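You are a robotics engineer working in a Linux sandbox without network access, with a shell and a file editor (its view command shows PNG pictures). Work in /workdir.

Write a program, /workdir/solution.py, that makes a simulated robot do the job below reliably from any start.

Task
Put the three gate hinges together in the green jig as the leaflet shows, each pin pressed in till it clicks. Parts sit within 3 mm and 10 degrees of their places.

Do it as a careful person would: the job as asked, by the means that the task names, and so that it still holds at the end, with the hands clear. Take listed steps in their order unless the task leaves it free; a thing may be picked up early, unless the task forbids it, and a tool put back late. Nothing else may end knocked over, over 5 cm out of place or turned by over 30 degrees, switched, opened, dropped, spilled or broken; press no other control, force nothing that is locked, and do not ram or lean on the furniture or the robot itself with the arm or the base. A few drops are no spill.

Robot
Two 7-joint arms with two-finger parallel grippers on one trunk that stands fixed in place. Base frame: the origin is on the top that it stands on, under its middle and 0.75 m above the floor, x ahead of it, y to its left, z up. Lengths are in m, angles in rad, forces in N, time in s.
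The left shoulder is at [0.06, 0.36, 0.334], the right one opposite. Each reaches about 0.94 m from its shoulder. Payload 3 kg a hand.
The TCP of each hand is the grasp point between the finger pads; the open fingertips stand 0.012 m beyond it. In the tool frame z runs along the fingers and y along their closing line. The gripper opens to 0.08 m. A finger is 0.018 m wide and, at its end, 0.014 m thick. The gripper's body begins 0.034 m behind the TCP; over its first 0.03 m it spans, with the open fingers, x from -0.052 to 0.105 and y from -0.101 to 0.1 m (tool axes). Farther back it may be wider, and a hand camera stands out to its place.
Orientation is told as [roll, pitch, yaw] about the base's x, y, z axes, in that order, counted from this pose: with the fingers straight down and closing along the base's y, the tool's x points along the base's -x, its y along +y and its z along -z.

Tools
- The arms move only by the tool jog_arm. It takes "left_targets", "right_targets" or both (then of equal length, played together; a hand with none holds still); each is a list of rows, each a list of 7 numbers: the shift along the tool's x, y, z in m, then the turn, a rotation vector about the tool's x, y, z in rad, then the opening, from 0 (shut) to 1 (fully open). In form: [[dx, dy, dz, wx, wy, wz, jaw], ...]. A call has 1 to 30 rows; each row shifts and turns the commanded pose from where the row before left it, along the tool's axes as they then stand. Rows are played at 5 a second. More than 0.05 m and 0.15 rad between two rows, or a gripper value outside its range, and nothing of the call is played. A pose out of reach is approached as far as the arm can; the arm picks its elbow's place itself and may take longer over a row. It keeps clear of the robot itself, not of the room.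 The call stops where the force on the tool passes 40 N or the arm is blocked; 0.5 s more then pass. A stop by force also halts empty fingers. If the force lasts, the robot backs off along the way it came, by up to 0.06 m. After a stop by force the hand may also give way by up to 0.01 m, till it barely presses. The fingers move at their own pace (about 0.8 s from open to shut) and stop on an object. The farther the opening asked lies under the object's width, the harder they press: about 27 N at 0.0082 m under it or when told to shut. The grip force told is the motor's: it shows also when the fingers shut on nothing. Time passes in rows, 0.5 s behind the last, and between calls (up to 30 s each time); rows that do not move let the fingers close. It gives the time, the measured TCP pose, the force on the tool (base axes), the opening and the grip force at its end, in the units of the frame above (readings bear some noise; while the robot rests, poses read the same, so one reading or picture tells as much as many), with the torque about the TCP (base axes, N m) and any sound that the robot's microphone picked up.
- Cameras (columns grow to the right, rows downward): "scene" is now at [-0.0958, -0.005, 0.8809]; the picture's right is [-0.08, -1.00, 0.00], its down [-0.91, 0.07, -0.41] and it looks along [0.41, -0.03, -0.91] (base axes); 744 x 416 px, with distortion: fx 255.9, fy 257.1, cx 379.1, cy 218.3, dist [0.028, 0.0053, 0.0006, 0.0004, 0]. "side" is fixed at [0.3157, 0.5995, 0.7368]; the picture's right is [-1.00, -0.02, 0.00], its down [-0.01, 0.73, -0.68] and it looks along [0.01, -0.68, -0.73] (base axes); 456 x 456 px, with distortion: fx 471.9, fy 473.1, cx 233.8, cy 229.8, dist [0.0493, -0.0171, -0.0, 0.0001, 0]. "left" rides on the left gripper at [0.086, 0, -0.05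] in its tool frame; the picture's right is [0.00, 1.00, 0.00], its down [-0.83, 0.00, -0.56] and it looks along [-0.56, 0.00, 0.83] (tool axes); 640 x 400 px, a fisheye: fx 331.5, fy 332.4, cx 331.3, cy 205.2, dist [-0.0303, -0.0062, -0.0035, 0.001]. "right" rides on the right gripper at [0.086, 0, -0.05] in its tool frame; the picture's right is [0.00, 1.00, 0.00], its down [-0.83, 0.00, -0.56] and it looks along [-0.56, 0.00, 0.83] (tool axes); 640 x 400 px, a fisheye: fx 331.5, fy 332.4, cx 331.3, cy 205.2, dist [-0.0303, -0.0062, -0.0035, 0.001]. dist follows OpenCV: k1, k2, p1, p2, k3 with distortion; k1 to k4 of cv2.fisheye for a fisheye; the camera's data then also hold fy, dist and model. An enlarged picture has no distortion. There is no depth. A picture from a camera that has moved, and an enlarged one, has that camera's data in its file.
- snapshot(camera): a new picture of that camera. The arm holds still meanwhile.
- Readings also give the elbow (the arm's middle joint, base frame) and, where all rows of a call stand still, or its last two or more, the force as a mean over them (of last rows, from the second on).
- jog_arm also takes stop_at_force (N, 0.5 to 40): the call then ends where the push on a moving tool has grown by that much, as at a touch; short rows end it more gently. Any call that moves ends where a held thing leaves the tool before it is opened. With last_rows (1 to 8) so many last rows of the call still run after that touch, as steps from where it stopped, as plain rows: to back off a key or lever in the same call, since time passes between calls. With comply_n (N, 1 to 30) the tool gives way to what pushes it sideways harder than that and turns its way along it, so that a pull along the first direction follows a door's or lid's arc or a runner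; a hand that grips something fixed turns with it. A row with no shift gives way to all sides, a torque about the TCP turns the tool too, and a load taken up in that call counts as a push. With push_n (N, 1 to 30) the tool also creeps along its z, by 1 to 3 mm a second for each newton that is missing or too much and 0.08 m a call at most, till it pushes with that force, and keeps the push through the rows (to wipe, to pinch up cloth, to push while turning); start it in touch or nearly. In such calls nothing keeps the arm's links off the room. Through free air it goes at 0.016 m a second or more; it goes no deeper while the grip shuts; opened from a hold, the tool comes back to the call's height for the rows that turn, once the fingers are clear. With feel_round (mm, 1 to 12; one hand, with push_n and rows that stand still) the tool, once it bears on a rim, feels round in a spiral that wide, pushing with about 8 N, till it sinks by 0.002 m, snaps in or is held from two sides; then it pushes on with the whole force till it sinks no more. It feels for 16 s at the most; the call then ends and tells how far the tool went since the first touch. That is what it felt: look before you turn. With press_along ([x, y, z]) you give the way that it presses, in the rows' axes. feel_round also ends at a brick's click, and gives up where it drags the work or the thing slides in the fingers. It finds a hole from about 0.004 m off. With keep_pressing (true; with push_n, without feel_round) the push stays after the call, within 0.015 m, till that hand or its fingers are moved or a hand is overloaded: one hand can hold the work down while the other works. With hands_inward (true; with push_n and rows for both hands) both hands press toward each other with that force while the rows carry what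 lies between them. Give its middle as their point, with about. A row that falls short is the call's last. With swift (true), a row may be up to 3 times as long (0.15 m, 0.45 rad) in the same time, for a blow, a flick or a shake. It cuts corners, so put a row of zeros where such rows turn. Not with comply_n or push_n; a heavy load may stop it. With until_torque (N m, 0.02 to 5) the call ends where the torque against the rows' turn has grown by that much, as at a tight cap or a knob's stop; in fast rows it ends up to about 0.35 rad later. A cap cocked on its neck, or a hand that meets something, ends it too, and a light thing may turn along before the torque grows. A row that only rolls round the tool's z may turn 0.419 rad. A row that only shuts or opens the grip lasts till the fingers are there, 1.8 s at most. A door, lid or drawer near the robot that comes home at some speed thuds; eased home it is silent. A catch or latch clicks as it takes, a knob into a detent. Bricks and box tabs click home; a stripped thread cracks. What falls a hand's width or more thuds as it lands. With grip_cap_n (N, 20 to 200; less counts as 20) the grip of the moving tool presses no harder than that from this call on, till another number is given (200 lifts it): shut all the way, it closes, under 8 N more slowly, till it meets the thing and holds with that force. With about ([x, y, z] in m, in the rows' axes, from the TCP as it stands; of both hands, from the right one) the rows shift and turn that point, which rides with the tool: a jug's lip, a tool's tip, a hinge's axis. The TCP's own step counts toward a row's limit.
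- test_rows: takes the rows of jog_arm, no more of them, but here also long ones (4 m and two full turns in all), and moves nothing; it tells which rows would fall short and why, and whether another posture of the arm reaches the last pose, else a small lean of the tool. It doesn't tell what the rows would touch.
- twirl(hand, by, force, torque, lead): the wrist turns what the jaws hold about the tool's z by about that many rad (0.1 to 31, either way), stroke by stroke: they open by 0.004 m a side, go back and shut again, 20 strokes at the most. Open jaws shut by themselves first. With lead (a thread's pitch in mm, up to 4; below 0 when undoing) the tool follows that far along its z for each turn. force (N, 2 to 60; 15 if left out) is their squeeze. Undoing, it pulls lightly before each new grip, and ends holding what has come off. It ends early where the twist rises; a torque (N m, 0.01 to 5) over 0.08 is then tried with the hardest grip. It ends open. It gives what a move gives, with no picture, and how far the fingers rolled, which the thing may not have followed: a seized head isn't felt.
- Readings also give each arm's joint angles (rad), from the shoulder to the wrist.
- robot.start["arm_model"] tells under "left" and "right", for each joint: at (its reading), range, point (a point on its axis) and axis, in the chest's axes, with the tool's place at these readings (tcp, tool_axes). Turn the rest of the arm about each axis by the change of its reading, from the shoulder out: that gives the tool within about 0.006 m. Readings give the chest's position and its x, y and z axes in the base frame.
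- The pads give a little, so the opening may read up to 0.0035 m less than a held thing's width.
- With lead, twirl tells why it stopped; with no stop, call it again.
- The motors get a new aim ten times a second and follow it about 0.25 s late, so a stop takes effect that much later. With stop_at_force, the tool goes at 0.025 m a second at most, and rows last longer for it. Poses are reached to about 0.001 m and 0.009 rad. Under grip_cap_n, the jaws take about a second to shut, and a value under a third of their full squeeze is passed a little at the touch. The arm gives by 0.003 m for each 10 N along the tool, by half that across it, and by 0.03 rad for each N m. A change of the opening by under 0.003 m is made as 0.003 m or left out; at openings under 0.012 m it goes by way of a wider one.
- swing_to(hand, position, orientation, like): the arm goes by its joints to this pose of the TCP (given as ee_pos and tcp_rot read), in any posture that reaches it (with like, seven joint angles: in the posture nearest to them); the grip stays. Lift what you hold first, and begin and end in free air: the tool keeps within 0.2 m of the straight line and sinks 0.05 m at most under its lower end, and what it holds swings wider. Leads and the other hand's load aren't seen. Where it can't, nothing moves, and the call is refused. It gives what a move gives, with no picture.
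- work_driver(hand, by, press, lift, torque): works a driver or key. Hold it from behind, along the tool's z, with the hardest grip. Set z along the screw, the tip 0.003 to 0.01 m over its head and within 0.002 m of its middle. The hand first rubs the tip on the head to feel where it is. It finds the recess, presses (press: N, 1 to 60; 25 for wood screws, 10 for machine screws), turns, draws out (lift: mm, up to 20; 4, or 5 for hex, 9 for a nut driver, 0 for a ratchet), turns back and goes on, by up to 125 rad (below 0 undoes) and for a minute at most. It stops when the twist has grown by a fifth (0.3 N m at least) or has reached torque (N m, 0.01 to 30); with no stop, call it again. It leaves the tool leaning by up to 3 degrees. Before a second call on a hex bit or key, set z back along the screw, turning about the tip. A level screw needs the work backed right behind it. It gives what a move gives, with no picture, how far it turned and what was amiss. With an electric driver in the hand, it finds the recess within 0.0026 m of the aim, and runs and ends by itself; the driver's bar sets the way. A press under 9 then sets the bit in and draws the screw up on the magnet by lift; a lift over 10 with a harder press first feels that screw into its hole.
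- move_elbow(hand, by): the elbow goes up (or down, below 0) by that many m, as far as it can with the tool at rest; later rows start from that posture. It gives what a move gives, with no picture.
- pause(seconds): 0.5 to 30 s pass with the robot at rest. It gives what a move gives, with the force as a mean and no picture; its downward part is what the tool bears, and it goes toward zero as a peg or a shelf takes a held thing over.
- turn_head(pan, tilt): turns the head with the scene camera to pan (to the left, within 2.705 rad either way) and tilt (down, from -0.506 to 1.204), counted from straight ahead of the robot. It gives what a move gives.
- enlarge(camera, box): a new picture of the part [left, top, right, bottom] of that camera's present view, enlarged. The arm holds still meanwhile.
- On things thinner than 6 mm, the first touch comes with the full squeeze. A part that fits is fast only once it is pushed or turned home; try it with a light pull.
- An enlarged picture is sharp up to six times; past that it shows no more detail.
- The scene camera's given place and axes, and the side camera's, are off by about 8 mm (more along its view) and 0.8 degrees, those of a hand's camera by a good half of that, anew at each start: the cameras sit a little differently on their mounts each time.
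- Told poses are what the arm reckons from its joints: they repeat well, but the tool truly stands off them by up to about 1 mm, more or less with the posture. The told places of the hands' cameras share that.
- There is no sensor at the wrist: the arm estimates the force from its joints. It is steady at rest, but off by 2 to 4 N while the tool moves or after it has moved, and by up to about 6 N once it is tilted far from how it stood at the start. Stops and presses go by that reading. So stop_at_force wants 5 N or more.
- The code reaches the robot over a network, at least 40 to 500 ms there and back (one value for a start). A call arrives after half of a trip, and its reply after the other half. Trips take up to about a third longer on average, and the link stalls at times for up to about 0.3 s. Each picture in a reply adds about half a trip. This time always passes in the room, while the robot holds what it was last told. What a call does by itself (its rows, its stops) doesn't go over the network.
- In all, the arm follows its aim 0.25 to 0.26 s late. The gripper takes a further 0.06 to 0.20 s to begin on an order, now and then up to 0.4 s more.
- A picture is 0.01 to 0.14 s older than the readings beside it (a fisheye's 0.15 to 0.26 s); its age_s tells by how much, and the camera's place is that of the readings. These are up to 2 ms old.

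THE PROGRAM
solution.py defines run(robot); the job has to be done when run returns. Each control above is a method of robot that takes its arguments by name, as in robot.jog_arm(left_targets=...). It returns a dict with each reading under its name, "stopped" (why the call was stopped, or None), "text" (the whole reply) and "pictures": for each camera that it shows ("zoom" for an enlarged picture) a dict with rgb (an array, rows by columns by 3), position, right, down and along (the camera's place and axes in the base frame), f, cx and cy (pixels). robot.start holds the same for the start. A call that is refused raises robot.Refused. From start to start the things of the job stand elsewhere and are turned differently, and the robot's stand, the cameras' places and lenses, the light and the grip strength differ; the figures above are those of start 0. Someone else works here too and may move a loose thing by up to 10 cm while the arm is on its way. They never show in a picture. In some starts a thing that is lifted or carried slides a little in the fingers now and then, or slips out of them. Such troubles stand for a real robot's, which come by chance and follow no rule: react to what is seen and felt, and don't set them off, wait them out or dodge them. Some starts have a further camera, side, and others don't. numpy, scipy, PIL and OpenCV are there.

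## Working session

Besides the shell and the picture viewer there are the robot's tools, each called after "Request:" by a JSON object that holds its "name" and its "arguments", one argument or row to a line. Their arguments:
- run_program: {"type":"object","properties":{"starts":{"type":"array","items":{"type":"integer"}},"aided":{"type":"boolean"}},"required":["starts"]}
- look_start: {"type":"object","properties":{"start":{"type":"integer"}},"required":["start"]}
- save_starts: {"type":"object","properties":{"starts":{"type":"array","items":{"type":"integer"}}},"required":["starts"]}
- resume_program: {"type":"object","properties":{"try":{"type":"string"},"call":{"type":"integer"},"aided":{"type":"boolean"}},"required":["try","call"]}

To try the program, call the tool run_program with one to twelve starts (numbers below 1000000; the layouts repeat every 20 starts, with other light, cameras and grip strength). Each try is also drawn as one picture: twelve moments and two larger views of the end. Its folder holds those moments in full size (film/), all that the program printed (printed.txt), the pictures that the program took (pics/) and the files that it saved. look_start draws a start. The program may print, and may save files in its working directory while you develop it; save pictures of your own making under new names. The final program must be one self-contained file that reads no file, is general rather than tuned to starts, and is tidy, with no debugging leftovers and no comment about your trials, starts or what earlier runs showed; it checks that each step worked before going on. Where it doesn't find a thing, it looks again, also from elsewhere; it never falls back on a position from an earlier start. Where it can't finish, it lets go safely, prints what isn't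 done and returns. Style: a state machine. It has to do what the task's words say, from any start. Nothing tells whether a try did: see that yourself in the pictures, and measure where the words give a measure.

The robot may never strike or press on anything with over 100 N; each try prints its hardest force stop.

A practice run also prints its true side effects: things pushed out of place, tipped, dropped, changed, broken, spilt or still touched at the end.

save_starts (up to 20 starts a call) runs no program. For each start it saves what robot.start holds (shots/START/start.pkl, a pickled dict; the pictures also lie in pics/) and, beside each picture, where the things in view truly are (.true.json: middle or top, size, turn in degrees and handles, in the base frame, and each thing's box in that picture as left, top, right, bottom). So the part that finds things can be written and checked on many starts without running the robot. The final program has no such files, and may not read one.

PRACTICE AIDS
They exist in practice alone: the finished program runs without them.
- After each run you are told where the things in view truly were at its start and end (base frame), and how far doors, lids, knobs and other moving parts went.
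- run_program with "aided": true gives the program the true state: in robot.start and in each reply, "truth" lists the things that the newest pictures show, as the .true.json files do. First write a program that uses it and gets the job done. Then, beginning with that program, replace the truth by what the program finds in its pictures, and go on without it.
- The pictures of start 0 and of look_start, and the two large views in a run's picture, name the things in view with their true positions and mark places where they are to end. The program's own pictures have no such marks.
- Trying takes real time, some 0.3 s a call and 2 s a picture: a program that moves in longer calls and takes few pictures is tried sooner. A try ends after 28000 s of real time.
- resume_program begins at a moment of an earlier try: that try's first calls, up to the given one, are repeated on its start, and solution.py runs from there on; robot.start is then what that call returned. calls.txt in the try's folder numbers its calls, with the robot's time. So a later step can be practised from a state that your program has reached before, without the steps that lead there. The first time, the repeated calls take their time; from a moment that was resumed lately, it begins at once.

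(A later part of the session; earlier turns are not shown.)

View /workdir/pics/z.png

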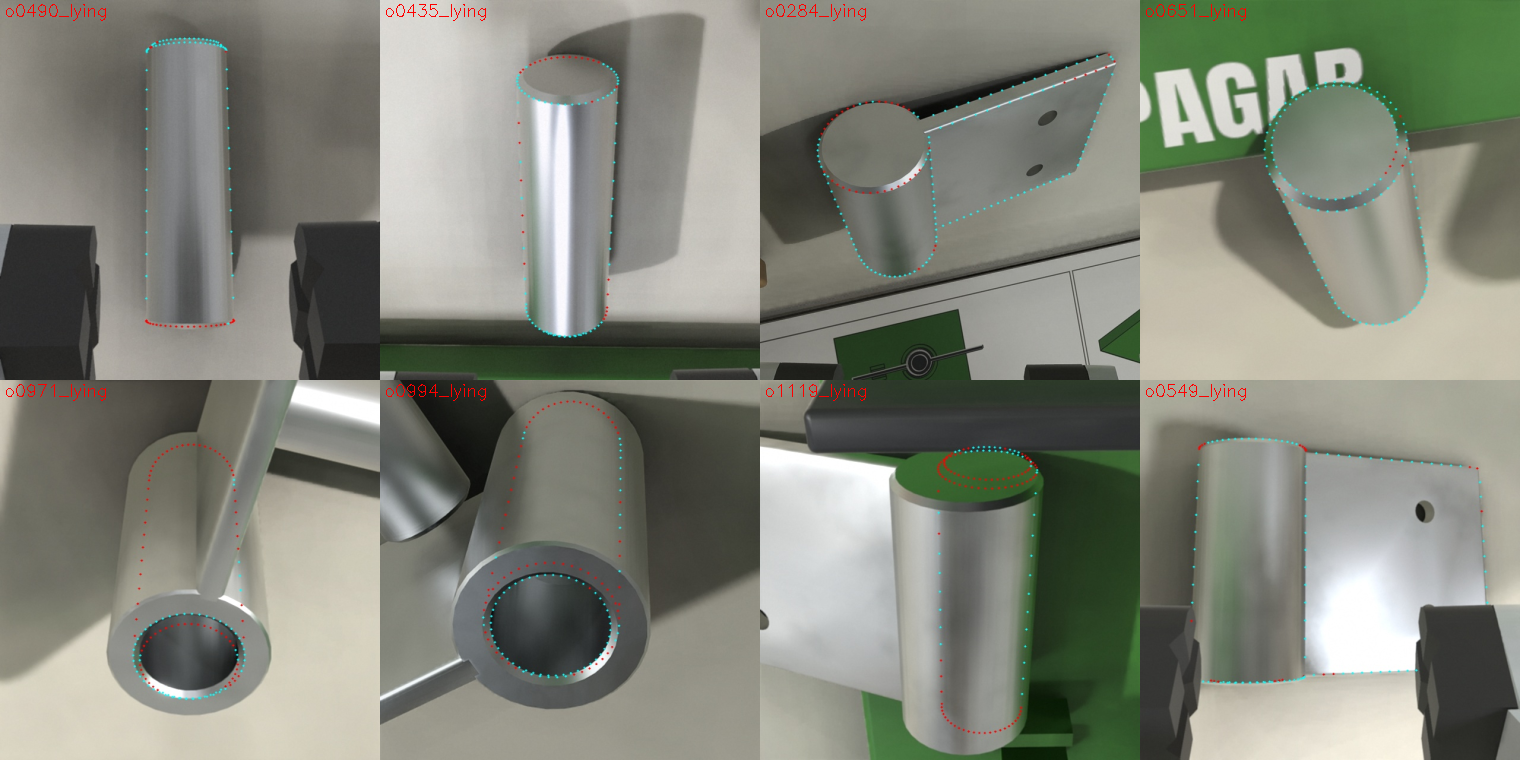

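```bash
cd /workdir; ls; wc -l src/*; cat src/g_things.py src/i_regrip.py
```

```text
bound.pkl
brief.sh
build.sh
cam0.py
cases.py
core.py
dev.py
dev.sh
devlib.py
dimfit.py
dimfit2.py
dimshapes.py
drop1.py
drop2.py
drop3.py
drops.py
e1.py
e2.py
e3.py
e4.py
ed.py
ends.py
exp1.py
exp1run.py
exp2run.py
exp3.py
exp4.py
exp5.py
fits0.pkl
fits1.pkl
go46.sh
hard1.pkl
hard2.pkl
harness.py
harness2.py
ims1.pkl
ims4.pkl
insp.txt
inspect0.py
job1.py
job2.py
kin.py
mem.py
misses.py
mont.py
near.pkl
o1.txt
o2.txt
o_new.txt
o_old.txt
offplan.py
offsim.py
ov.py
pics
probe1.py
probe2.py
r_a.txt
r_b.txt
reach.py
reach2.py
rec.sh
replay.py
runs
scan.py
shots
solution.py
src
src_v1
src_v2
src_v3
src_v4
src_v5a
start0
swings.pkl
t1.py
t10.py
t11.py
t12.py
t13.py
t14.py
t15.py
t16.py
t17.py
t18.py
t19.py
t2.py
t20.py
t21.py
t22.py
t23.py
t24.py
t25.py
t26.py
t27.py
t28.py
t29.py
t3.py
t30.py
t31.py
t32.py
t33.py
t4.py
t40.py
t41.py
t42.py
t43.py
t44.py
t45.py
t46.py
t47.py
t5.py
t50.py
t51.py
t52.py
t53.py
t54.py
t55.py
t56.py
t57.py
t58.py
t59.py
t6.py
t60.py
t61.py
t62.py
t63.py
t64.py
t7.py
t70.py
t71.py
t72.py
t73.py
t74.py
t75.py
t76.py
t77.py
t78.py
t79.py
t8.py
t80.py
t9.py
truth.py
v1.py
w.sh
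x1.py
xlib.py
xlib2.py
    16 src/a_head.py
    74 src/b_geom.py
   109 src/c_kin.py
   144 src/d_space.py
   101 src/e_rig.py
    82 src/f_shape.py
   407 src/g_things.py
   211 src/h_sight.py
   147 src/h_sweep.py
   126 src/i_pilot.py
    80 src/i_regrip.py
   260 src/j_scout.py
   459 src/k_job.py
  2216 total


# ---------------------------------------------------------------- the things of the job

SIZES = ("small", "medium", "large")
BARREL_RADIUS = np.array([10.5, 12.0, 13.5]) * MM
BARREL_HEIGHT = np.array([42.0, 49.0, 56.0]) * MM
BLADE_REACH = np.array([52.5, 61.0, 69.5]) * MM
BLADE_THICKNESS = 4 * MM
PIN_RADIUS = np.array([6.0, 7.0, 8.0]) * MM
PIN_LENGTH, PIN_DEPTH, WASHER_HEIGHT = 52 * MM, 22 * MM, 5 * MM
PLATE_TOP, SOCKET_TOP, BOARD_TOP, PIN_BLOCK_TOP, POST_TOP = 12 * MM, 28 * MM, 11 * MM, 27 * MM, 20 * MM
LEVELS = [0, BOARD_TOP, POST_TOP, PIN_BLOCK_TOP]
JIG_HALF, PIN_BLOCK_HALF = np.array([0.065, 0.13]), np.array([0.09, 0.022])
SOCKETS = np.array([(-0.015, y) for y in (0.085, 0.0, -0.085)])
FINGER_WIDTH, FINGERTIP, PALM = 18 * MM, 12 * MM, 34 * MM
LEAFLET_FACE, LEAFLET_SLAB = pose(axes=turn((0, np.radians(30), 0))), np.array([(0, -0.21, 0), (0.045, 0.21, 0.306)])

# A board holds two rows of parts. Its slabs are told from the middle of the second row, with y away from the first.
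Board = namedtuple("Board", "kinds slabs")
LEAF_BOARD = Board(("lower leaf", "upper leaf"), [((-0.11, -0.2, 0), (0.11, 0.02, BOARD_TOP))])
PIN_BOARD = Board(("washer", "pin"), [((-0.1, -0.125, 0), (0.1, 0.045, BOARD_TOP)),
                                      ((*-PIN_BLOCK_HALF, 0), (*PIN_BLOCK_HALF, PIN_BLOCK_TOP))])

# A way to hold a part, in its frame: the width between the fingers, poses of the tool that serve alike, the line
# along which the pads may bear and, if the grip does not suit the seat, frames to set the part down in.
Grip = namedtuple("Grip", "cost width tools line rests", defaults=[None])


def rectangle(x0, x1, y0, y1, z):
    return np.array([(x0, y0, z), (x1, y0, z), (x1, y1, z), (x0, y1, z)])


def gripper_shape(opening):
    shape = Shape()
    shape.slab((-0.022, -0.104, -0.1), (0.022, 0.104, -0.035))
    for side in (-1, 1):
        for inner, outer, back, front in ((0.0005, 0.015, -0.011, 0.0125), (0.009, 0.028, -0.04, -0.008)):
            low, high = sorted(side * (opening / 2 + np.array([inner, outer])))
            shape.slab((-0.0105, low, back), (0.0105, high, front))
    return shape


def jig_shape():
    """The jig, with x along its slots."""
    shape = Shape()
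    x, y = JIG_HALF - 1.25 * MM
    shape.frame(rectangle(-x, x, -y, y, PLATE_TOP), 24)
    shape.slab((-x, -y, 0), (x, y, PLATE_TOP))
    for centre, radius in zip(SOCKETS, BARREL_RADIUS):
        for wider, z in ((5.6, SOCKET_TOP), (2.0, SOCKET_TOP), (0.46, SOCKET_TOP - 1.5 * MM), (5.6, PLATE_TOP)):
            shape.ring(radius + wider * MM, z, centre, gap=0.45, count=40)
        shape.rod(radius + 5.6 * MM, PLATE_TOP, SOCKET_TOP, centre, bore=radius + 2 * MM)
        near, far = centre[0] + 35.9 * MM, centre[0] + 50.05 * MM
        for side in (-1, 1):
            low, high = sorted(centre[1] + side * np.array([4.54, 8.07]) * MM)
            for z in (PLATE_TOP, 23 * MM):
                shape.frame(rectangle(near, far, low, high, z), 4)
            shape.slab((near, low - 2 * MM * (side > 0), 0), (far, high + 2 * MM * (side < 0), 20 * MM))
            shape.slab((near, low, 0), (far, high, 23 * MM))
    return shape


def solid(*slabs):
    shape = Shape()
    for low, high in slabs:
        shape.slab(low, high)
    return shape


def leaflet_shape():
    """The leaflet on its stand, with x away from the reader: the sheet and its three darkest drawings."""
    shape = Shape()
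    for corners, count in (([(210, 3), (-210, 3), (-210, 305), (210, 305)], 16),
                           ([(-107, 13), (-160, 13), (-160, 118), (-107, 118)], 9),
                           ([(195, 203), (163, 217), (104, 184), (135, 170)], 6),
                           ([(92, 68), (5, 24), (-47, 44), (5, 24)], 6)):
        shape.frame(apply(LEAFLET_FACE, np.insert(corners, 0, 0, axis=1) * MM), count)
    return shape


def barrel_shape(size, upper, notch=0.0, side_on=False):
    shape, radius, height = Shape(side_on), BARREL_RADIUS[size], BARREL_HEIGHT[size]
    shape.ring(radius, 0.5 * MM, gap=notch)
    if upper:
        shape.rod(radius, 0.5 * MM, height - 0.9 * MM, bore=PIN_RADIUS[size] + MM)
        shape.rod(radius, PIN_LENGTH - PIN_DEPTH, height - 0.9 * MM, outlined=False)
        shape.ring(radius, height - 0.9 * MM, gap=notch)
        shape.ball(0.61 * radius, height + 2.5 * MM + 0.515 * radius)
    else:
        shape.rod(radius, 0.5 * MM, height - 0.5 * MM, bore=PIN_RADIUS[size] + MM)
        shape.ring(radius - 0.1 * MM, height - 0.3 * MM, gap=notch)
        with_mouth(shape, size)
    return shape


def with_mouth(shape, size):
    """The shape with the mouth of a lower leaf's bore added."""
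    shape.ring(PIN_RADIUS[size] + MM, BARREL_HEIGHT[size], count=36)
    shape.ring(PIN_RADIUS[size] + 0.2 * MM, BARREL_HEIGHT[size] - 0.8 * MM, count=24)
    return shape


def with_blade(shape, size):
    """The shape with a leaf's blade added, along x."""
    start, end, low, high = BARREL_RADIUS[size], BLADE_REACH[size] - 0.2 * MM, 0.3 * MM, BARREL_HEIGHT[size] - 0.35 * MM
    for y in (-1.95 * MM, 1.95 * MM):
        shape.line((start, y, low), (end, y, low), 16)
        shape.line((start, y, high), (end, y, high), 20)
        shape.line((end, y, low), (end, y, high), shape.side_count)
    for z in (low, high):
        shape.line((end, -2 * MM, z), (end, 2 * MM, z), 4)
    shape.slab((start - MM, -1.95 * MM, 0), (end, 1.95 * MM, high))
    return shape


def with_screw_holes(shape, size):
    for y, level in product((-2 * MM, 2 * MM), (0.25, 0.75)):
        shape.hole((BARREL_RADIUS[size] + 0.65 * BARREL_HEIGHT[size], y, level * BARREL_HEIGHT[size]), 2.75 * MM)
    return shape


def pin_shape(size, in_block=False, side_on=False):
    shape, radius = Shape(side_on), PIN_RADIUS[size]
    foot = PIN_BLOCK_TOP - BOARD_TOP if in_block else 0.7 * MM
    shape.rod(radius, foot, PIN_LENGTH - MM)
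    shape.ring(radius + 1.5 * MM * in_block, foot)
    shape.ring(radius, PIN_LENGTH - MM)
    shape.ring(radius - MM, PIN_LENGTH)
    return shape


def washer_shape(size):
    shape, radius, bore = Shape(), BARREL_RADIUS[size], PIN_RADIUS[size] + 0.3 * MM
    shape.rod(radius, 0, WASHER_HEIGHT - 0.4 * MM, bore=bore + 0.6 * MM, outlined=False)
    shape.ring(radius, 0.35 * MM)
    shape.ring(radius, WASHER_HEIGHT - 0.4 * MM)
    shape.ring(bore + 0.6 * MM, WASHER_HEIGHT, count=36)
    shape.ring(bore, WASHER_HEIGHT - 0.6 * MM, count=24)
    return shape


class Part:
    """A loose part: what it is, where it belongs in the jig and where it was last seen.

    Its frame has z along its axis, from its foot. core is its shape as stored, less a blade. It enters its seat
    depth above it, and goes down without force till stand_off above it."""

    def __init__(self, kind, size):
        self.kind, self.size, self.name = kind, size, f"{SIZES[size]} {kind}"
        self.frame, self.home, self.lost_at, self.seated = None, None, None, False
        self.tries, self.bad_grips, self.false_leads = 0, [], []
        self.radius, self.height, self.reach, self.stand_off = BARREL_RADIUS[size], BARREL_HEIGHT[size], 0.0, 0.0
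        self.store_level, shoulder = BOARD_TOP, PLATE_TOP + BARREL_HEIGHT[size]
        if kind == "pin":
            self.shape, self.core = pin_shape(size), pin_shape(size, in_block=True)
            self.side_shape = pin_shape(size, side_on=True)
            self.radius, self.height, self.grip_level = PIN_RADIUS[size], PIN_LENGTH, PIN_LENGTH - 6 * MM
            level, self.depth, self.stand_off = shoulder - PIN_DEPTH, PIN_DEPTH, 5 * MM
        elif kind == "washer":
            self.shape = self.core = self.side_shape = washer_shape(size)
            self.height, self.grip_level, self.store_level = WASHER_HEIGHT, WASHER_HEIGHT / 2, POST_TOP
            level, self.depth, self.stand_off = shoulder, PIN_LENGTH - PIN_DEPTH, 3 * MM
        else:
            upper = kind == "upper leaf"
            self.shape, self.core = with_blade(barrel_shape(size, upper, 0.2), size), barrel_shape(size, upper)
            self.side_shape = with_screw_holes(with_blade(barrel_shape(size, upper, 0.2, side_on=True), size), size)
            self.reach, self.grip_level = BLADE_REACH[size], self.height - (5 if upper else 8) * MM
            self.height += upper * (2.5 * MM + 1.125 * self.radius)
            level = shoulder + WASHER_HEIGHT if upper else PLATE_TOP
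            self.depth = PIN_LENGTH - PIN_DEPTH - WASHER_HEIGHT if upper else SOCKET_TOP - PLATE_TOP
        self.length = BARREL_HEIGHT[size] if self.reach else self.height
        self.seat = standing(*SOCKETS[size], level, np.pi * (kind == "upper leaf"))
        self.middle = np.array([max(0, self.reach - self.radius), 0, self.height]) / 2
        # A round part shares edges with the part below its seat, so more of it has to be seen there.
        self.convincing = 0.42 if self.reach else 0.52

    def hang_heights(self):
        """How far above its seat the part may have got stuck."""
        return np.arange(0, self.depth if self.kind == "washer" else 13 * MM, 4 * MM)

    def at_home(self, frame):
        """Whether that is where the part was laid out."""
        known = frame is not None and self.home is not None
        return known and apart(frame, self.home) < 5 * MM and abs(frame[2, 3] - self.store_level) < 2.5 * MM and lean_of(frame) < 0.1

    def stored(self):
        return self.at_home(self.frame)

    def lose(self, frame):
        self.frame, self.lost_at, self.seated = None, frame, False

    def upright(self, frame):
        """The frame set upright, if it nearly is."""
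        if lean_of(frame) > 0.06:
            return frame
        return standing(*apply(frame, self.grip_level * UP) - self.grip_level * UP, yaw_of(frame))

    def flipped(self, frame):
        """The frame with the barrel's ends exchanged."""
        return frame @ pose(self.length * UP, turn((np.pi, 0, 0)))

    def plainest(self, frame):
        """Of the frames in which a round part looks the same, the one with z upward and y level."""
        if self.reach:
            return frame
        frame = self.flipped(frame) if frame[2, 2] < 0 else frame
        return frame @ standing(0, 0, 0, np.arctan2(frame[2, 1], frame[2, 0]))

    def levelled(self, frame):
        """The nearest frame in which the part rests on a level surface."""
        axes, (x, y, z) = self.plainest(frame)[:3, :3], apply(frame, self.middle)
        up = max(axes[:, 2], -axes[:, 2], *[axes @ stable[2] for stable in self.stable_axes(True)], key=lambda way: way[2])
        flat = self.resting(turn(unit(np.cross(up, UP)) * np.arccos(min(up[2], 1))) @ axes, (x, y, 0))
        height = z - apply(flat, self.middle)[2]
        level = min(LEVELS, key=lambda each: abs(each - height))
        return shifted(flat, (level if abs(level - height) < 6 * MM else height) * UP)

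    def looks(self, frame):
        """The shape to look for from above."""
        if self.kind == "pin" and self.at_home(frame):
            return self.core
        return self.shape if abs(frame[2, 2]) > 0.8 else self.side_shape

    def pivot(self, frame):
        return pose(apply(frame, self.middle))

    def points(self, frame):
        return apply(frame, self.shape.outline(apply(inverse(frame), (9, 0, 0)))[0])

    def resting(self, axes, place):
        """The frame, turned as told, in which the part touches the place's level, with its middle above the place."""
        frame = pose(-axes @ self.middle, axes)
        return shifted(frame, place - self.points(frame)[:, 2].min() * UP)

    def rests(self):
        """All the ways in which the part may have come to rest above the origin, in coarse steps."""
        angles = []
        for lean in np.linspace(0, 180, 11) if self.reach else np.linspace(0, 90, 7):
            rolls = np.linspace(-10, 350, int(1 + 17 * np.sin(np.radians(lean))) if self.reach else 1, endpoint=False)
            angles += product(range(0, 360, 10) if self.reach or lean else [0], [lean], rolls)
        levels = LEVELS[:2] if self.reach else LEVELS
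        in_jig = list(self.seat[2, 3] + self.hang_heights())
        return [self.resting(axes, level * UP) for axes in Rotation.from_euler("ZXZ", angles, degrees=True).as_matrix()
                for level in (levels + in_jig if axes[2, 2] > 0.99 else levels)]

    def stable_axes(self, lying):
        """The ways in which the part lies flat, or else stands as its seat needs it."""
        if not lying:
            return [np.eye(3)] if self.reach else [np.eye(3), turn((np.pi, 0, 0))]
        if self.reach:
            slope = turn((0, np.arctan2(self.radius - BLADE_THICKNESS / 2, self.reach), 0))
            return [slope @ turn((side * np.pi / 2, 0, 0)) for side in (-1, 1)]
        return [turn((0, -np.pi / 2, 0))] if self.kind == "pin" else []

    def corners(self, frame):
        r = self.radius
        points = [*rectangle(-r, r, -r, r, 0), *rectangle(-r, r, -r, r, self.height)]
        return apply(frame, points + [(self.reach, 0, 0), (self.reach, 0, self.grip_level)])

    def boxes(self):
        r = self.radius
        boxes = [block(self.frame, (-r, -r, 0), (r, r, self.height))]
        if self.reach:
            boxes.append(block(self.frame, (0, -2 * MM, 0), (self.reach, 2 * MM, self.length)))
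        return boxes

    def balls(self, in_hand):
        """Balls in the tool's frame that cover the part while it is held."""
        r = self.radius
        levels = np.linspace(min(r, self.height) / 2, self.height - min(r, self.height) / 2, 3)
        middles = [(x, 0, z) for x in np.linspace(0, self.reach - r / 2, 4 if self.reach else 1) for z in levels]
        return np.c_[apply(in_hand, middles), np.full(len(middles), 1.1 * r)]

    def grip(self, cost, out, level, spins, lean, short=(0, 0, 0)):
        """A grip across the barrel or, at out from the axis, on the blade's faces. Angles are in degrees."""
        tools = [tool_down((out, 0, level), *np.radians((spin, lean))) @ pose(short) for spin in spins]
        return Grip(cost, BLADE_THICKNESS if out else 2 * self.radius, tools, [(out, 0, 0), (out, 0, self.length)])

    def grips(self):
        """The ways to hold the part from above, as its seat needs it."""
        level, round_about = self.grip_level, range(0, 360, 15)
        if self.kind == "pin":
            return [self.grip(abs(lean) / 25, 0, level, round_about, lean) for lean in (0, -10, 10, -20, 20)]
        if self.kind == "washer":
            return [self.grip(abs(lean) / 25 + 60 * aside, 0, level, round_about, lean, (aside, 0, -7.5 * MM))
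                    for lean, aside in ((0, 0), (-8, 0), (8, 0), (-16, 0), (16, 0), (-16, 4 * MM), (-21, 5 * MM))]
        grips = [self.grip(abs(by) / 300 + abs(lean) / 25 + 0.8 * (side == 0), 0, level, [side + by], lean)
                 for side, turns in ((180, (0, -15, 15, -30, 30)), (0, (0, -30, 30)))
                 for by in turns for lean in (0, -10, 10)]
        return grips + [self.grip(0.4 + 20 * out + abs(lean) / 25, out, level, [side], lean)
                        for out in (self.radius + 15 * MM, self.reach - 11 * MM) for side in (180, 0) for lean in (0, -10, 10)]

    def odd_grips(self):
        """The ways to hold the part from any side: across its barrel, by its blade's faces or by its ends."""
        def all_round(angles):
            return sorted({(side + sign * angle) % 360 for side, sign, angle in product((0, 180), (-1, 1), angles)})

        middle = self.length / 2
        levels = [middle] if self.kind == "washer" else [5 * MM, middle, *self.length - np.array([9, 5, 2, 0]) * MM]
        holds = [(0, spin) for spin in all_round((0, 15, 30, 45, 55, 60, 65) if self.reach else (0, 15, 30, 60, 90))]
        holds += [(self.reach / 2, spin) for spin in (0, 180) if self.reach]
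        grips = [self.grip(10 * abs(level - middle), out, level, [spin], lean)
                 for (out, spin), level, lean in product(holds, levels, all_round((0, 15, 30, 40, 45, 50, 55, 60, 65, 75, 90)))]
        line = np.array([(self.radius, 0, middle), (self.reach or -self.radius, 0, middle)])
        return grips + [Grip(0.0, self.length, [pose((out, 0, middle), about_z(spin) @ turn((side * np.pi / 2, 0, 0)))], line)
                        for out in ([self.radius + 10 * MM, self.reach - 10 * MM] if self.reach else [0])
                        for spin, side in product(np.radians(range(0, 360, 10)), (-1, 1))]

    def mistrust(self, hand, grip):
        """How much a grip is like those that have failed: 1 for each that is the same."""
        gaps = [difference(tool, grip.tools[0]) / ((0.015,) * 3 + (0.3,) * 3) for side, tool in self.bad_grips if side == hand]
        return sum(np.exp(-gap @ gap) for gap in gaps)


class Bench:
    """What is known of the things on the top."""

    def __init__(self):
        self.parts = [Part(kind, size) for kind in ("lower leaf", "pin", "washer", "upper leaf") for size in range(3)]
        self.jig_shape, self.jig, self.leaflet, self.surveyed = jig_shape(), None, None, False

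    def stack(self, size):
        return [part for part in self.parts if part.size == size and part.seated]

    def place_jig(self, frame):
        self.jig = frame
        for part in self.parts:
            if part.seated:
                part.frame = frame @ part.seat

    def note(self, part, frame):
        """Note where a part was seen, and whether that is its place in the jig."""
        gap = difference(self.jig @ part.seat, frame)
        turned = np.linalg.norm(gap[3:]) > 0.105 if part.reach else lean_of(frame) > 0.2
        part.frame, part.seated = frame, np.linalg.norm(gap[:2]) < 2.5 * MM and abs(gap[2]) < 2 * MM and not turned

    def board_frame(self, board):
        """Where a board lies, by the places of its parts; None while one of them is not known."""
        homes = [[part.home for part in self.parts if part.kind == kind] for kind in board.kinds]
        if any(home is None for row in homes for home in row):
            return None
        first, second = np.mean(homes, 1)[:, :2, 3]
        return standing(*second, 0, np.arctan2(*(second - first) * (-1, 1)))

    def shift_board(self, board, by):
        for part in self.parts:
            if part.kind in board.kinds and part.home is not None:
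                if part.stored():
                    part.frame = shifted(part.frame, by)
                part.home = shifted(part.home, by)

    def room_for_washers(self):
        """How near the washers on the pin board are to the foot of an arm."""
        washers = [part.frame for part in self.parts if part.kind == "washer" and part.stored()]
        if self.board_frame(PIN_BOARD) is None or not washers:
            return np.inf
        return min(apart(frame, pose(foot)) for frame in washers for foot in ARM_FOOT.values())

    def boards(self):
        frames = [(board, self.board_frame(board)) for board in (LEAF_BOARD, PIN_BOARD)]
        return [(board, frame) for board, frame in frames if frame is not None]

    def boxes(self, without=()):
        """The obstacles for the arms; where the things are not known yet, the room that they may take."""
        known = [part for part in self.parts if part.frame is not None]
        side = max([0.58] + [0.115 - part.frame[1, 3] for part in known])
        boxes = [block(pose(), (-1, -2, 0), (1, -side, 2)), block(pose(), (0.63, -1, 0), (1, 1, 2))]
        if self.leaflet is None:
            boxes.append(block(pose(), (0.1, -1, 0), (1, 1, 0.28)))
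        else:
            boxes.append(block(self.leaflet @ LEAFLET_FACE, *LEAFLET_SLAB + np.outer((-5, 5), (MM, MM, 0))))
        if not self.surveyed:
            boxes.append(block(pose(), (0.1, -1, 0), (1, 1, 0.09)))
        boxes += [block(frame, *slab) for board, frame in self.boards() for slab in board.slabs]
        if self.jig is not None:
            boxes.append(block(self.jig, (*-JIG_HALF, 0), (*JIG_HALF, PLATE_TOP)))
            boxes += [block(self.jig, (x - 0.018, y - 0.018, 0), (x + 0.05, y + 0.018, SOCKET_TOP - 3 * MM)) for x, y in SOCKETS]
        return boxes + [box for part in known if part not in without for box in part.boxes()]

    def screens(self, near, without=()):
        """The shapes that may hide something at the place near."""
        return [(part.shape, part.frame) for part in self.parts if part.frame is not None and part not in without
                and np.linalg.norm(part.frame[:2, 3] - near[:2, 3]) < 0.12]

    def solids(self, near, without=()):
        """The screens, with the jig, the leaflet, the boards and the washers' posts."""
        solids = [(self.jig_shape, self.jig), (solid(LEAFLET_SLAB), self.leaflet @ LEAFLET_FACE), *self.screens(near, without)]
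        for part in self.parts:
            if part.kind == "washer" and part.home is not None:
                solids.append((Shape(), part.home))
                solids[-1][0].rod(part.radius - 2 * MM, -POST_TOP, 0)
                solids[-1][0].rod(PIN_RADIUS[part.size] - MM, 0, WASHER_HEIGHT)
        return solids + [(solid(*board.slabs), frame) for board, frame in self.boards()]

    def spans(self):
        return [part.points(part.frame) for part in self.parts if part.frame is not None]

    def has_room(self, part, frame):
        """Whether the part can be at that frame without sinking into something."""
        corners = part.corners(pose())
        points = np.random.default_rng(0).uniform(corners.min(0), corners.max(0), (3000, 3))
        points = apply(frame, points[part.shape.holds(points)])
        sunk = points[:, 2] < -MM
        for shape, place in self.solids(frame, [part]):
            sunk |= shape.holds(apply(inverse(place), points), -MM)
        return sunk.mean() < 0.08 or part.at_home(frame)


# ---------------------------------------------------------------- grips on parts that are not on their boards

LOOSE_PLAY = 8 * MM
SPARE_AREA = np.array([(0.26, -0.42), (0.52, 0.34)])


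def slant(tool):
    return np.pi - lean_of(tool)


class Relief:
    """How high the things stand round a part, that part included."""

    def __init__(self, bench, part):
        places = grid(apply(part.frame, part.middle)[:2] + np.array([[-0.09], [0.09]]), MM)
        self.frame, self.corner, self.points = part.frame, places[0, 0, :2], part.points(part.frame)
        floor = self.points[:, 2].min()
        self.heights = np.full(places.shape[:2], floor - 0.5 * MM)
        solids = [(shape, apply(inverse(frame), places), frame[2, :3]) for shape, frame in bench.solids(part.frame)]
        for level, (shape, local, up) in product(np.arange(floor, 0.15, MM), solids):
            self.heights[shape.holds(local + level * up)] = level

    def fitted(self, grip):
        """The grip, raised till the open fingers can come straight down to it; None where too little hold is left."""
        fingers = np.array([(x, side * ((grip.width + LOOSE_PLAY) / 2 / MM + out), z)
                            for z, thickness in ((12, 14), (0, 16), (-12, 20), (-25, 29))
                            for x, out, side in product(range(-9, 10, 3), np.linspace(-1, thickness, 6), (-1, 1))]) * MM
        line, fits = np.linspace(*grip.line, 100), []
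        for tool in self.frame @ np.array(grip.tools):
            raises = np.outer(np.arange(0, 0.015, 0.4 * MM), unit(tool[2, :3] * (1, 0, 1)))
            places = apply(tool, fingers + raises[:, None])
            cells = np.clip((places[..., :2] - self.corner) / MM + 0.5, 0, len(self.heights) - 2).astype(int)
            clear = (places[..., 2] > self.heights[cells[..., 0], cells[..., 1]]).all(1)
            clear &= apply(inverse(tool), self.points)[:, 2].min() - raises[:, 2] > 4 * MM - PALM
            tool = inverse(self.frame) @ tool @ pose(raises[clear.argmax()])
            x, _, z = np.abs(apply(inverse(tool), line)).T
            hold = np.linalg.norm(line[-1] - line[0]) * np.mean((x < FINGER_WIDTH / 2 - MM) & (z < FINGERTIP - MM))
            if clear.any() and hold > 1.5 * MM and slant(self.frame @ tool) < 1:
                fits.append((hold, tool))
        if not fits:
            return None
        most = max(hold for hold, _ in fits)
        return grip._replace(cost=grip.cost + 4 * MM / most, tools=[tool for hold, tool in fits if hold > 0.8 * most])


def spare_places(bench, part, count=12):
    """Places on the bare top with the most room round them."""
    places, found = grid(SPARE_AREA, 0.02).reshape(-1, 3), []
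    room = box_gaps(places[:, None] + np.outer((0, 0.15), UP), np.array([0, 0.06]), bench.boxes([part]))
    for i in np.argsort(-room):
        if room[i] > 0.03 + part.reach / 3 and all(np.linalg.norm(places[i] - other) > 0.07 for other in found):
            found.append(places[i])
    return found[:count]


def handy_to_raise(pilot, part, frames):
    """Those of the frames of a lying part in which a hand gets at it from its top end, to stand it up."""
    tools = [tool_down(apply(frame, part.length * UP) + 0.01 * UP, np.arctan2(frame[1, 2], frame[0, 2]), 0.87)
             for frame in frames]
    return [frame for frame, tool in zip(frames, tools)
            if any(stance.slack > 0.008 for hand in HANDS for stance in pilot.stances(hand, [tool], LIFT, [part], None))]


def loose_grips(pilot, part):
    """Lists of grips that get at a part where it lies: to seat it, else to stand it up, else to lay it in the open."""
    relief, places = Relief(pilot.bench, part), spare_places(pilot.bench, part)
    yield list(filter(None, map(relief.fitted, part.grips())))
    odd = list(filter(None, (relief.fitted(grip) for grip in part.odd_grips() if slant(part.frame @ grip.tools[0]) < 1)))
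    for lying in (False, True):
        grips = []
        for axes in part.stable_axes(lying):
            rests = [part.resting(about_z(yaw) @ axes, place) for place in places for yaw in np.arange(12) * np.pi / 6]
            rests = handy_to_raise(pilot, part, rests) if lying else rests
            for grip in odd if rests else []:
                before, after = slant(part.frame @ grip.tools[0]), slant(rests[0] @ grip.tools[0])
                if after < 1.25:
                    grips.append(grip._replace(cost=grip.cost + before ** 2 + after, rests=rests))
        yield grips
```

```bash
cd /workdir; cat src/j_scout.py
```

```text
# ---------------------------------------------------------------- finding things

SEEN, PLAINLY, BARELY = 0.35, 0.36, 0.25
ROUGHLY = (0.008, 0.008, 0.005, 0.008, 0.008, 0.03)
OVERVIEW_HEIGHT = 0.36
SCAN_PLACES = (("right", 0.23, -0.25), ("right", 0.31, -0.4), ("left", 0.31, 0.12), ("left", 0.23, 0.28))
MORE_PLACES = (("right", 0.33, -0.2), ("right", 0.22, -0.45), ("right", 0.28, -0.05),
               ("left", 0.2, 0.1), ("left", 0.35, 0.35))


def sightings(plans, part, shape, levels, area, count=8):
    """Where the part may stand upright, each place with how well the views bear it out."""
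    found, tilt = [], 0.004 if part.reach else 0.01
    for _, frame in sweep(plans, shape, [standing(0, 0, level) for level in levels], area, count) if plans else []:
        if any(apart(frame, lead) < 4 * MM for lead in part.false_leads):
            continue
        near = [plan for plan in plans if plan.covers(around(frame[:3, 3], 0.07))]
        found.append(max((confirm(near, part.shape if part.reach else shape, frame @ standing(0, 0, 0, yaw),
                                  np.array([MM, MM, 0.7 * MM, tilt, tilt, 0.03 * (part.reach > 0)]))
                          for yaw in (blade_yaws(near, part.size, frame) if part.reach and near else [0.0])),
                         key=lambda fit: fit[0]))
    return found


def right_way_round(views, part, frame):
    """The frame of a lower leaf or the flipped one: its ends differ only by the mouth of the bore."""
    def evidence(way):
        top = apply(way, part.length * UP)
        facing = [view for view in views if unit(view.camera[:3, 3] - top) @ way[:3, 2] > 0.15]
        spreads = (0.4 * MM,) * 3 + (0.02,) * 3
        return locate(facing, with_mouth(Shape(), part.size), way, spreads, pivot=pose(top))[1] - 0.33 if facing else 0.0

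    return max(frame, part.flipped(frame), key=evidence) if part.kind == "lower leaf" else frame


def fallen(bench, part, views, place):
    """How well the views show the part near a place, lying in whatever way, and its frame."""
    def fit(seed, spreads=(2 * MM, 2 * MM, 4 * MM, 0.1, 0.1, 0.08), doubt=0.06):
        shape, screens = part.looks(seed), bench.screens(seed, [part])
        frame, _ = locate(views, shape, seed, spreads, screens, part.pivot(seed), 1.2 * MM)
        doubt += 0.05 * sum(apart(part.pivot(frame), part.pivot(lead)) < 4 * MM for lead in part.false_leads)
        return weakest_share(views, shape, frame, screens) * bench.has_room(part, frame) - doubt, frame

    def level_fit(seed):
        return fit(part.levelled(seed), (2 * MM, 2 * MM, 0.2 * MM, 0.005, 0.005, 0.08), 0.0)

    def best(fits, count):
        return sorted(fits, key=lambda each: -each[0])[:count]

    fits = [level_fit(seed) for seed in (part.lost_at, part.home) if seed is not None and apart(seed, pose(place)) < 0.06]
    if not any(share > PLAINLY for share, _ in fits):
        plans, rests = [Plan(view, (2.2 if part.reach else 1.2) * MM) for view in views], part.rests()
        for plan in plans:
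            plan.percent[:, plan.within(bench.spans())] = 0
        for shape in dict.fromkeys([part.shape, part.side_shape]):
            alike = [rest for rest in rests if part.looks(rest) is shape]
            fits += [fit(seed) for _, seed in sweep(plans, shape, alike, around(place, 0.04), 24)]
        fits += [level_fit(frame) for _, frame in best(fits, 16)]
        for count, refit in ((3, fit), (2, level_fit)):
            fits += [refit(way @ pose(by * MM * UP)) for _, frame in best(fits, count)
                     for way in (frame, part.flipped(frame)) for by in (-15, -6, 0, 6, 15)]
    share, frame = best(fits + [(0.0, pose(place))], 1)[0]
    return share, part.upright(part.plainest(right_way_round(views, part, frame)))


def share_out(parts, found):
    """Give each part one of its sightings, no two of them at one place. Gives shares and frames."""
    places, table = [], {}
    for row, fits in enumerate(found):
        for share, frame in sorted(fits, key=lambda fit: fit[0]):
            column = next((i for i, place in enumerate(places) if apart(place, frame) < 0.015), len(places))
            places[column:column + 1] = places[column:column + 1] or [frame]
            table[row, column] = share, frame
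    shares = np.zeros((len(parts), len(places)))
    for cell, (share, _) in table.items():
        shares[cell] = share
    cells = zip(*linear_sum_assignment(shares, maximize=True))
    return {parts[cell[0]]: table[cell] for cell in cells if cell in table}


class Scout:
    """Looks over the top with the hand cameras and keeps the bench up to date."""

    def __init__(self, pilot, eyes):
        self.pilot, self.eyes, self.rig, self.bench = pilot, eyes, pilot.rig, pilot.bench
        self.overview = []

    def view_from(self, hand, tools):
        self.pilot.take_up(self.pilot.stances(hand, tools))
        return self.eyes.whole(hand)

    def hover(self, hands, place, distance, heading=0.0):
        """Bring one of the hands' cameras to look down on a place; gives that hand."""
        choices = []
        for hand, (pitch, cost) in product(hands, ((0.43, 0.0), (0.15, 0.3))):
            tools = [tool_down((0, 0, 0), heading + by, pitch) for by in (0, -0.3, 0.3)]
            aim = self.eyes.mount[hand] @ pose(distance * unit(np.array([0, -0.17, 1])))
            tools = [shifted(tool, (*place[:2], 0) - (tool @ aim)[:3, 3]) for tool in tools]
            choices += [stance._replace(cost=stance.cost + cost) for stance in self.pilot.stances(hand, tools)]
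        return self.pilot.take_up(sorted(choices, key=lambda stance: stance.cost)).hand

    def scan(self, hands, place, distance=0.36, heading=0.0):
        """Plans of the top round a place; none where no camera gets there."""
        try:
            hand = self.hover(hands, place, distance, heading)
        except Trouble:
            return []
        return [Plan(view, 0.8 * MM) for view in self.eyes.tiles(hand)]

    def survey(self, aside):
        """Find the leaflet and the jig, from high above."""
        for hand in HANDS:
            tool = self.rig.tool(hand)
            self.rig.jog(hand, shifted(tool, max(0, OVERVIEW_HEIGHT + 0.01 - tool[2, 3]) * UP), strides=0.04)
        self.overview = [(hand, self.view_from(hand, [tool_down((0.36, side * aside, OVERVIEW_HEIGHT), 0, pitch)]))
                         for (hand, side), pitch in product(zip(HANDS, (1, -1)), (0, 0.45))]
        self.find_jig([view for _, view in self.overview])
        self.find_leaflet()

    def find_leaflet(self):
        for hand, view in self.overview:
            view.mount = self.eyes.mount[hand]
        plans = [Plan(view, 4 * MM, margin=0.5) for _, view in self.overview]
        rests = [standing(0, 0, 0, yaw) for yaw in np.radians(np.arange(-45, 46, 1.5))]
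        (merit, frame), = sweep(plans, leaflet_shape(), rests, np.array([(0.25, -0.45), (0.62, 0.45)]), 1, tile=2)
        if merit < 0.12:
            raise Trouble("the leaflet is not in sight")
        self.bench.leaflet = frame

    def find_jig(self, views):
        bench, groups = self.bench, []
        for frame in green_plates([Plan(view, 2 * MM) for view in views]):
            screens = [(part.shape, frame @ part.seat) for part in bench.parts if part.seated]
            fits = [locate([view], bench.jig_shape, frame, ROUGHLY, screens, grain=1.5 * MM) for view in views]
            groups.append((sum(share for _, share in fits), frame, [fit for fit, share in fits if share > SEEN]))
        _, frame, fits = max(groups, key=lambda group: group[0])
        if not fits:
            raise Trouble("the jig is not in sight")
        x, y, _, _, _, by = np.mean([difference(frame, fit) for fit in fits], 0)
        bench.place_jig(nudged(frame, np.array([x, y, 0, 0, 0, by])))

    def find_jig_again(self):
        """Look for the jig round its last place; gives the hand that stays above it."""
        place = self.bench.jig[:3, 3]
        views = []
        for aside, heading in ((-0.06, 0.5), (0.03, -0.5)):
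            hand = self.hover(HANDS, (max(place[0], 0.24), place[1] + aside), 0.38, heading)
            views.append(self.eyes.whole(hand))
        self.find_jig(views)
        return hand

    def calibrate(self, hand):
        """Find how the camera truly sits on the hand, by looking at the jig from three sides."""
        bench, eyes, seen = self.bench, self.eyes, []
        for along, yaw in ((-0.045, 0.4), (0.045, 2.5), (0, -1.7)):
            tools = [tool_down(apply(bench.jig, (0, along, 0.14)), yaw + by) for by in (-0.35, 0, 0.35)]
            try:
                whole = self.view_from(hand, tools)
            except Trouble:
                continue
            frame, _ = locate([whole], bench.jig_shape, bench.jig, ROUGHLY, grain=1.5 * MM)
            views = [eyes.close(hand, apply(frame, rectangle(-0.035, 0.04, y - 0.02, y + 0.02, 0.02))) for y in SOCKETS[::2, 1]]
            frame, share = locate(views, bench.jig_shape, frame, (MM, MM, 2 * MM, 0.005, 0.005, 0.005))
            if share > SEEN:
                seen.append((views[0].tool, inverse(views[0].camera) @ frame))
        if len(seen) < 2:
            raise Trouble(f"the {hand} camera does not find the jig")

        def mount(values):
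            return eyes.told[hand] @ nudged(np.eye(4), values[:6])

        def gaps(values):
            jig = nudged(bench.jig, values[6:])
            misses = [difference(jig, tool @ mount(values) @ local) * (1, 1, 1, 0.1, 0.1, 0.1) for tool, local in seen]
            return np.concatenate([*misses, values[8:11] * (10, 1, 1), values[3:6] * 0.01]) / MM

        values = least_squares(gaps, np.zeros(12)).x
        eyes.mount[hand] = mount(values)
        bench.place_jig(nudged(bench.jig, values[6:]))

    def find_parts(self):
        """Find the parts that are still on their boards."""
        bench, plans = self.bench, []
        parts = [part for part in bench.parts if not part.seated]
        area = np.array([WORK_AREA[0], (min(WORK_AREA[1, 0], bench.leaflet[0, 3] + 0.05), WORK_AREA[1, 1])])
        for places, heading in ((SCAN_PLACES, 0.0), (MORE_PLACES, 0.6)):
            for hand, x, y in places:
                plans += self.scan([hand], (x, y), heading=heading * np.sign(y))
            found = share_out(parts, [sightings(plans, part, part.core, [part.store_level], area) for part in parts])
            found = {part: standing(*frame[:2, 3], part.store_level, yaw_of(frame))
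                     for part, (share, frame) in found.items() if share > 0.25}
            if len(found) == len(parts):
                break
        for board, _ in bench.boards():
            moves = [frame[:3, 3] - part.home[:3, 3] for part, frame in found.items() if part.kind in board.kinds]
            if len(moves) >= 3:
                bench.shift_board(board, np.median(moves, 0))
        for part in parts:
            if part not in found:
                part.lose(part.lost_at if part.frame is None else part.frame)
            elif part.home is None or apart(found[part], part.home) < 0.01:
                part.frame = part.home = found[part]
            else:
                part.frame = found[part]
        bench.surveyed = True

    def changes(self, count=8):
        """The places where the top shows most edges that the survey did not show and no known part explains."""
        grain = 2 * MM
        places = grid(WORK_AREA, grain)
        spans = self.bench.spans() + [part.points(part.home) for part in self.bench.parts if not part.reach and part.home is not None]
        news, sight = np.zeros((2, *places.shape[:2]), np.float32)
        for hand, before in self.overview:
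            try:
                old, new = Plan(before, grain), Plan(self.view_from(hand, [before.tool]), grain)
            except Trouble:
                continue
            gain = new.percent[(..., *new.cells(places))] - maximum_filter(old.percent, (1, 3, 3))[(..., *old.cells(places))]
            open_to_view = old.shows(places) & new.shows(places) & ~new.within(spans, 6 * MM)[new.cells(places)]
            news += open_to_view * np.maximum(gain.max(0) - 15, 0)
            sight += open_to_view
        news = cv2.GaussianBlur(news / (sight + 0.5), (0, 0), 0.012 / grain)
        peaks = news == maximum_filter(news, int(0.06 / grain))
        return places[peaks][np.argsort(-news[peaks])[:count]]

    def look_for(self, part, place):
        """Look at a place from three sides; gives how well the part shows there, and its frame."""
        bench, views, place = self.bench, [], np.r_[place[:2], 0.02]
        for ahead, aside in ((0, 0.08), (0, -0.08), (-0.06, 0)):
            try:
                hand = self.hover(HANDS, (np.clip(place[0], 0.26, 0.42) + ahead, place[1] + aside), 0.27, 4 * aside)
            except Trouble:
                continue
            views.append(self.eyes.close(hand, place, 0.085))
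        if not views:
            return 0.0, None
        # A falling part may have knocked its neighbours over.
        for other in bench.parts:
            if other.frame is not None and not other.seated and apart(other.pivot(other.frame), pose(place)) < 0.08:
                spreads, screens = (MM, MM, MM, 0.005, 0.005, 0.03), bench.screens(other.frame, [other])
                if locate(views, other.looks(other.frame), other.frame, spreads, screens)[1] < 0.2:
                    other.lose(other.frame)
        return fallen(bench, part, views, place)

    def search(self, part):
        """Look for a part where it was lost, then wherever the top has changed; gives its frame."""
        for hand in HANDS:
            self.rig.set_opening(hand, FULL_OPENING)
        fits = [(0.0, None) if part.lost_at is None else self.look_for(part, apply(part.lost_at, part.middle))]
        for place in self.changes() if fits[0][0] < PLAINLY else []:
            fits.append(self.look_for(part, place))
            if max(share for share, _ in fits) > max(BARELY, PLAINLY - 0.03 * len(fits)):
                break
        share, frame = max(fits, key=lambda fit: fit[0])
        if share < 0.17:
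            self.bench.surveyed = False
            raise Trouble(f"the {part.name} is nowhere in sight")
        return frame
```

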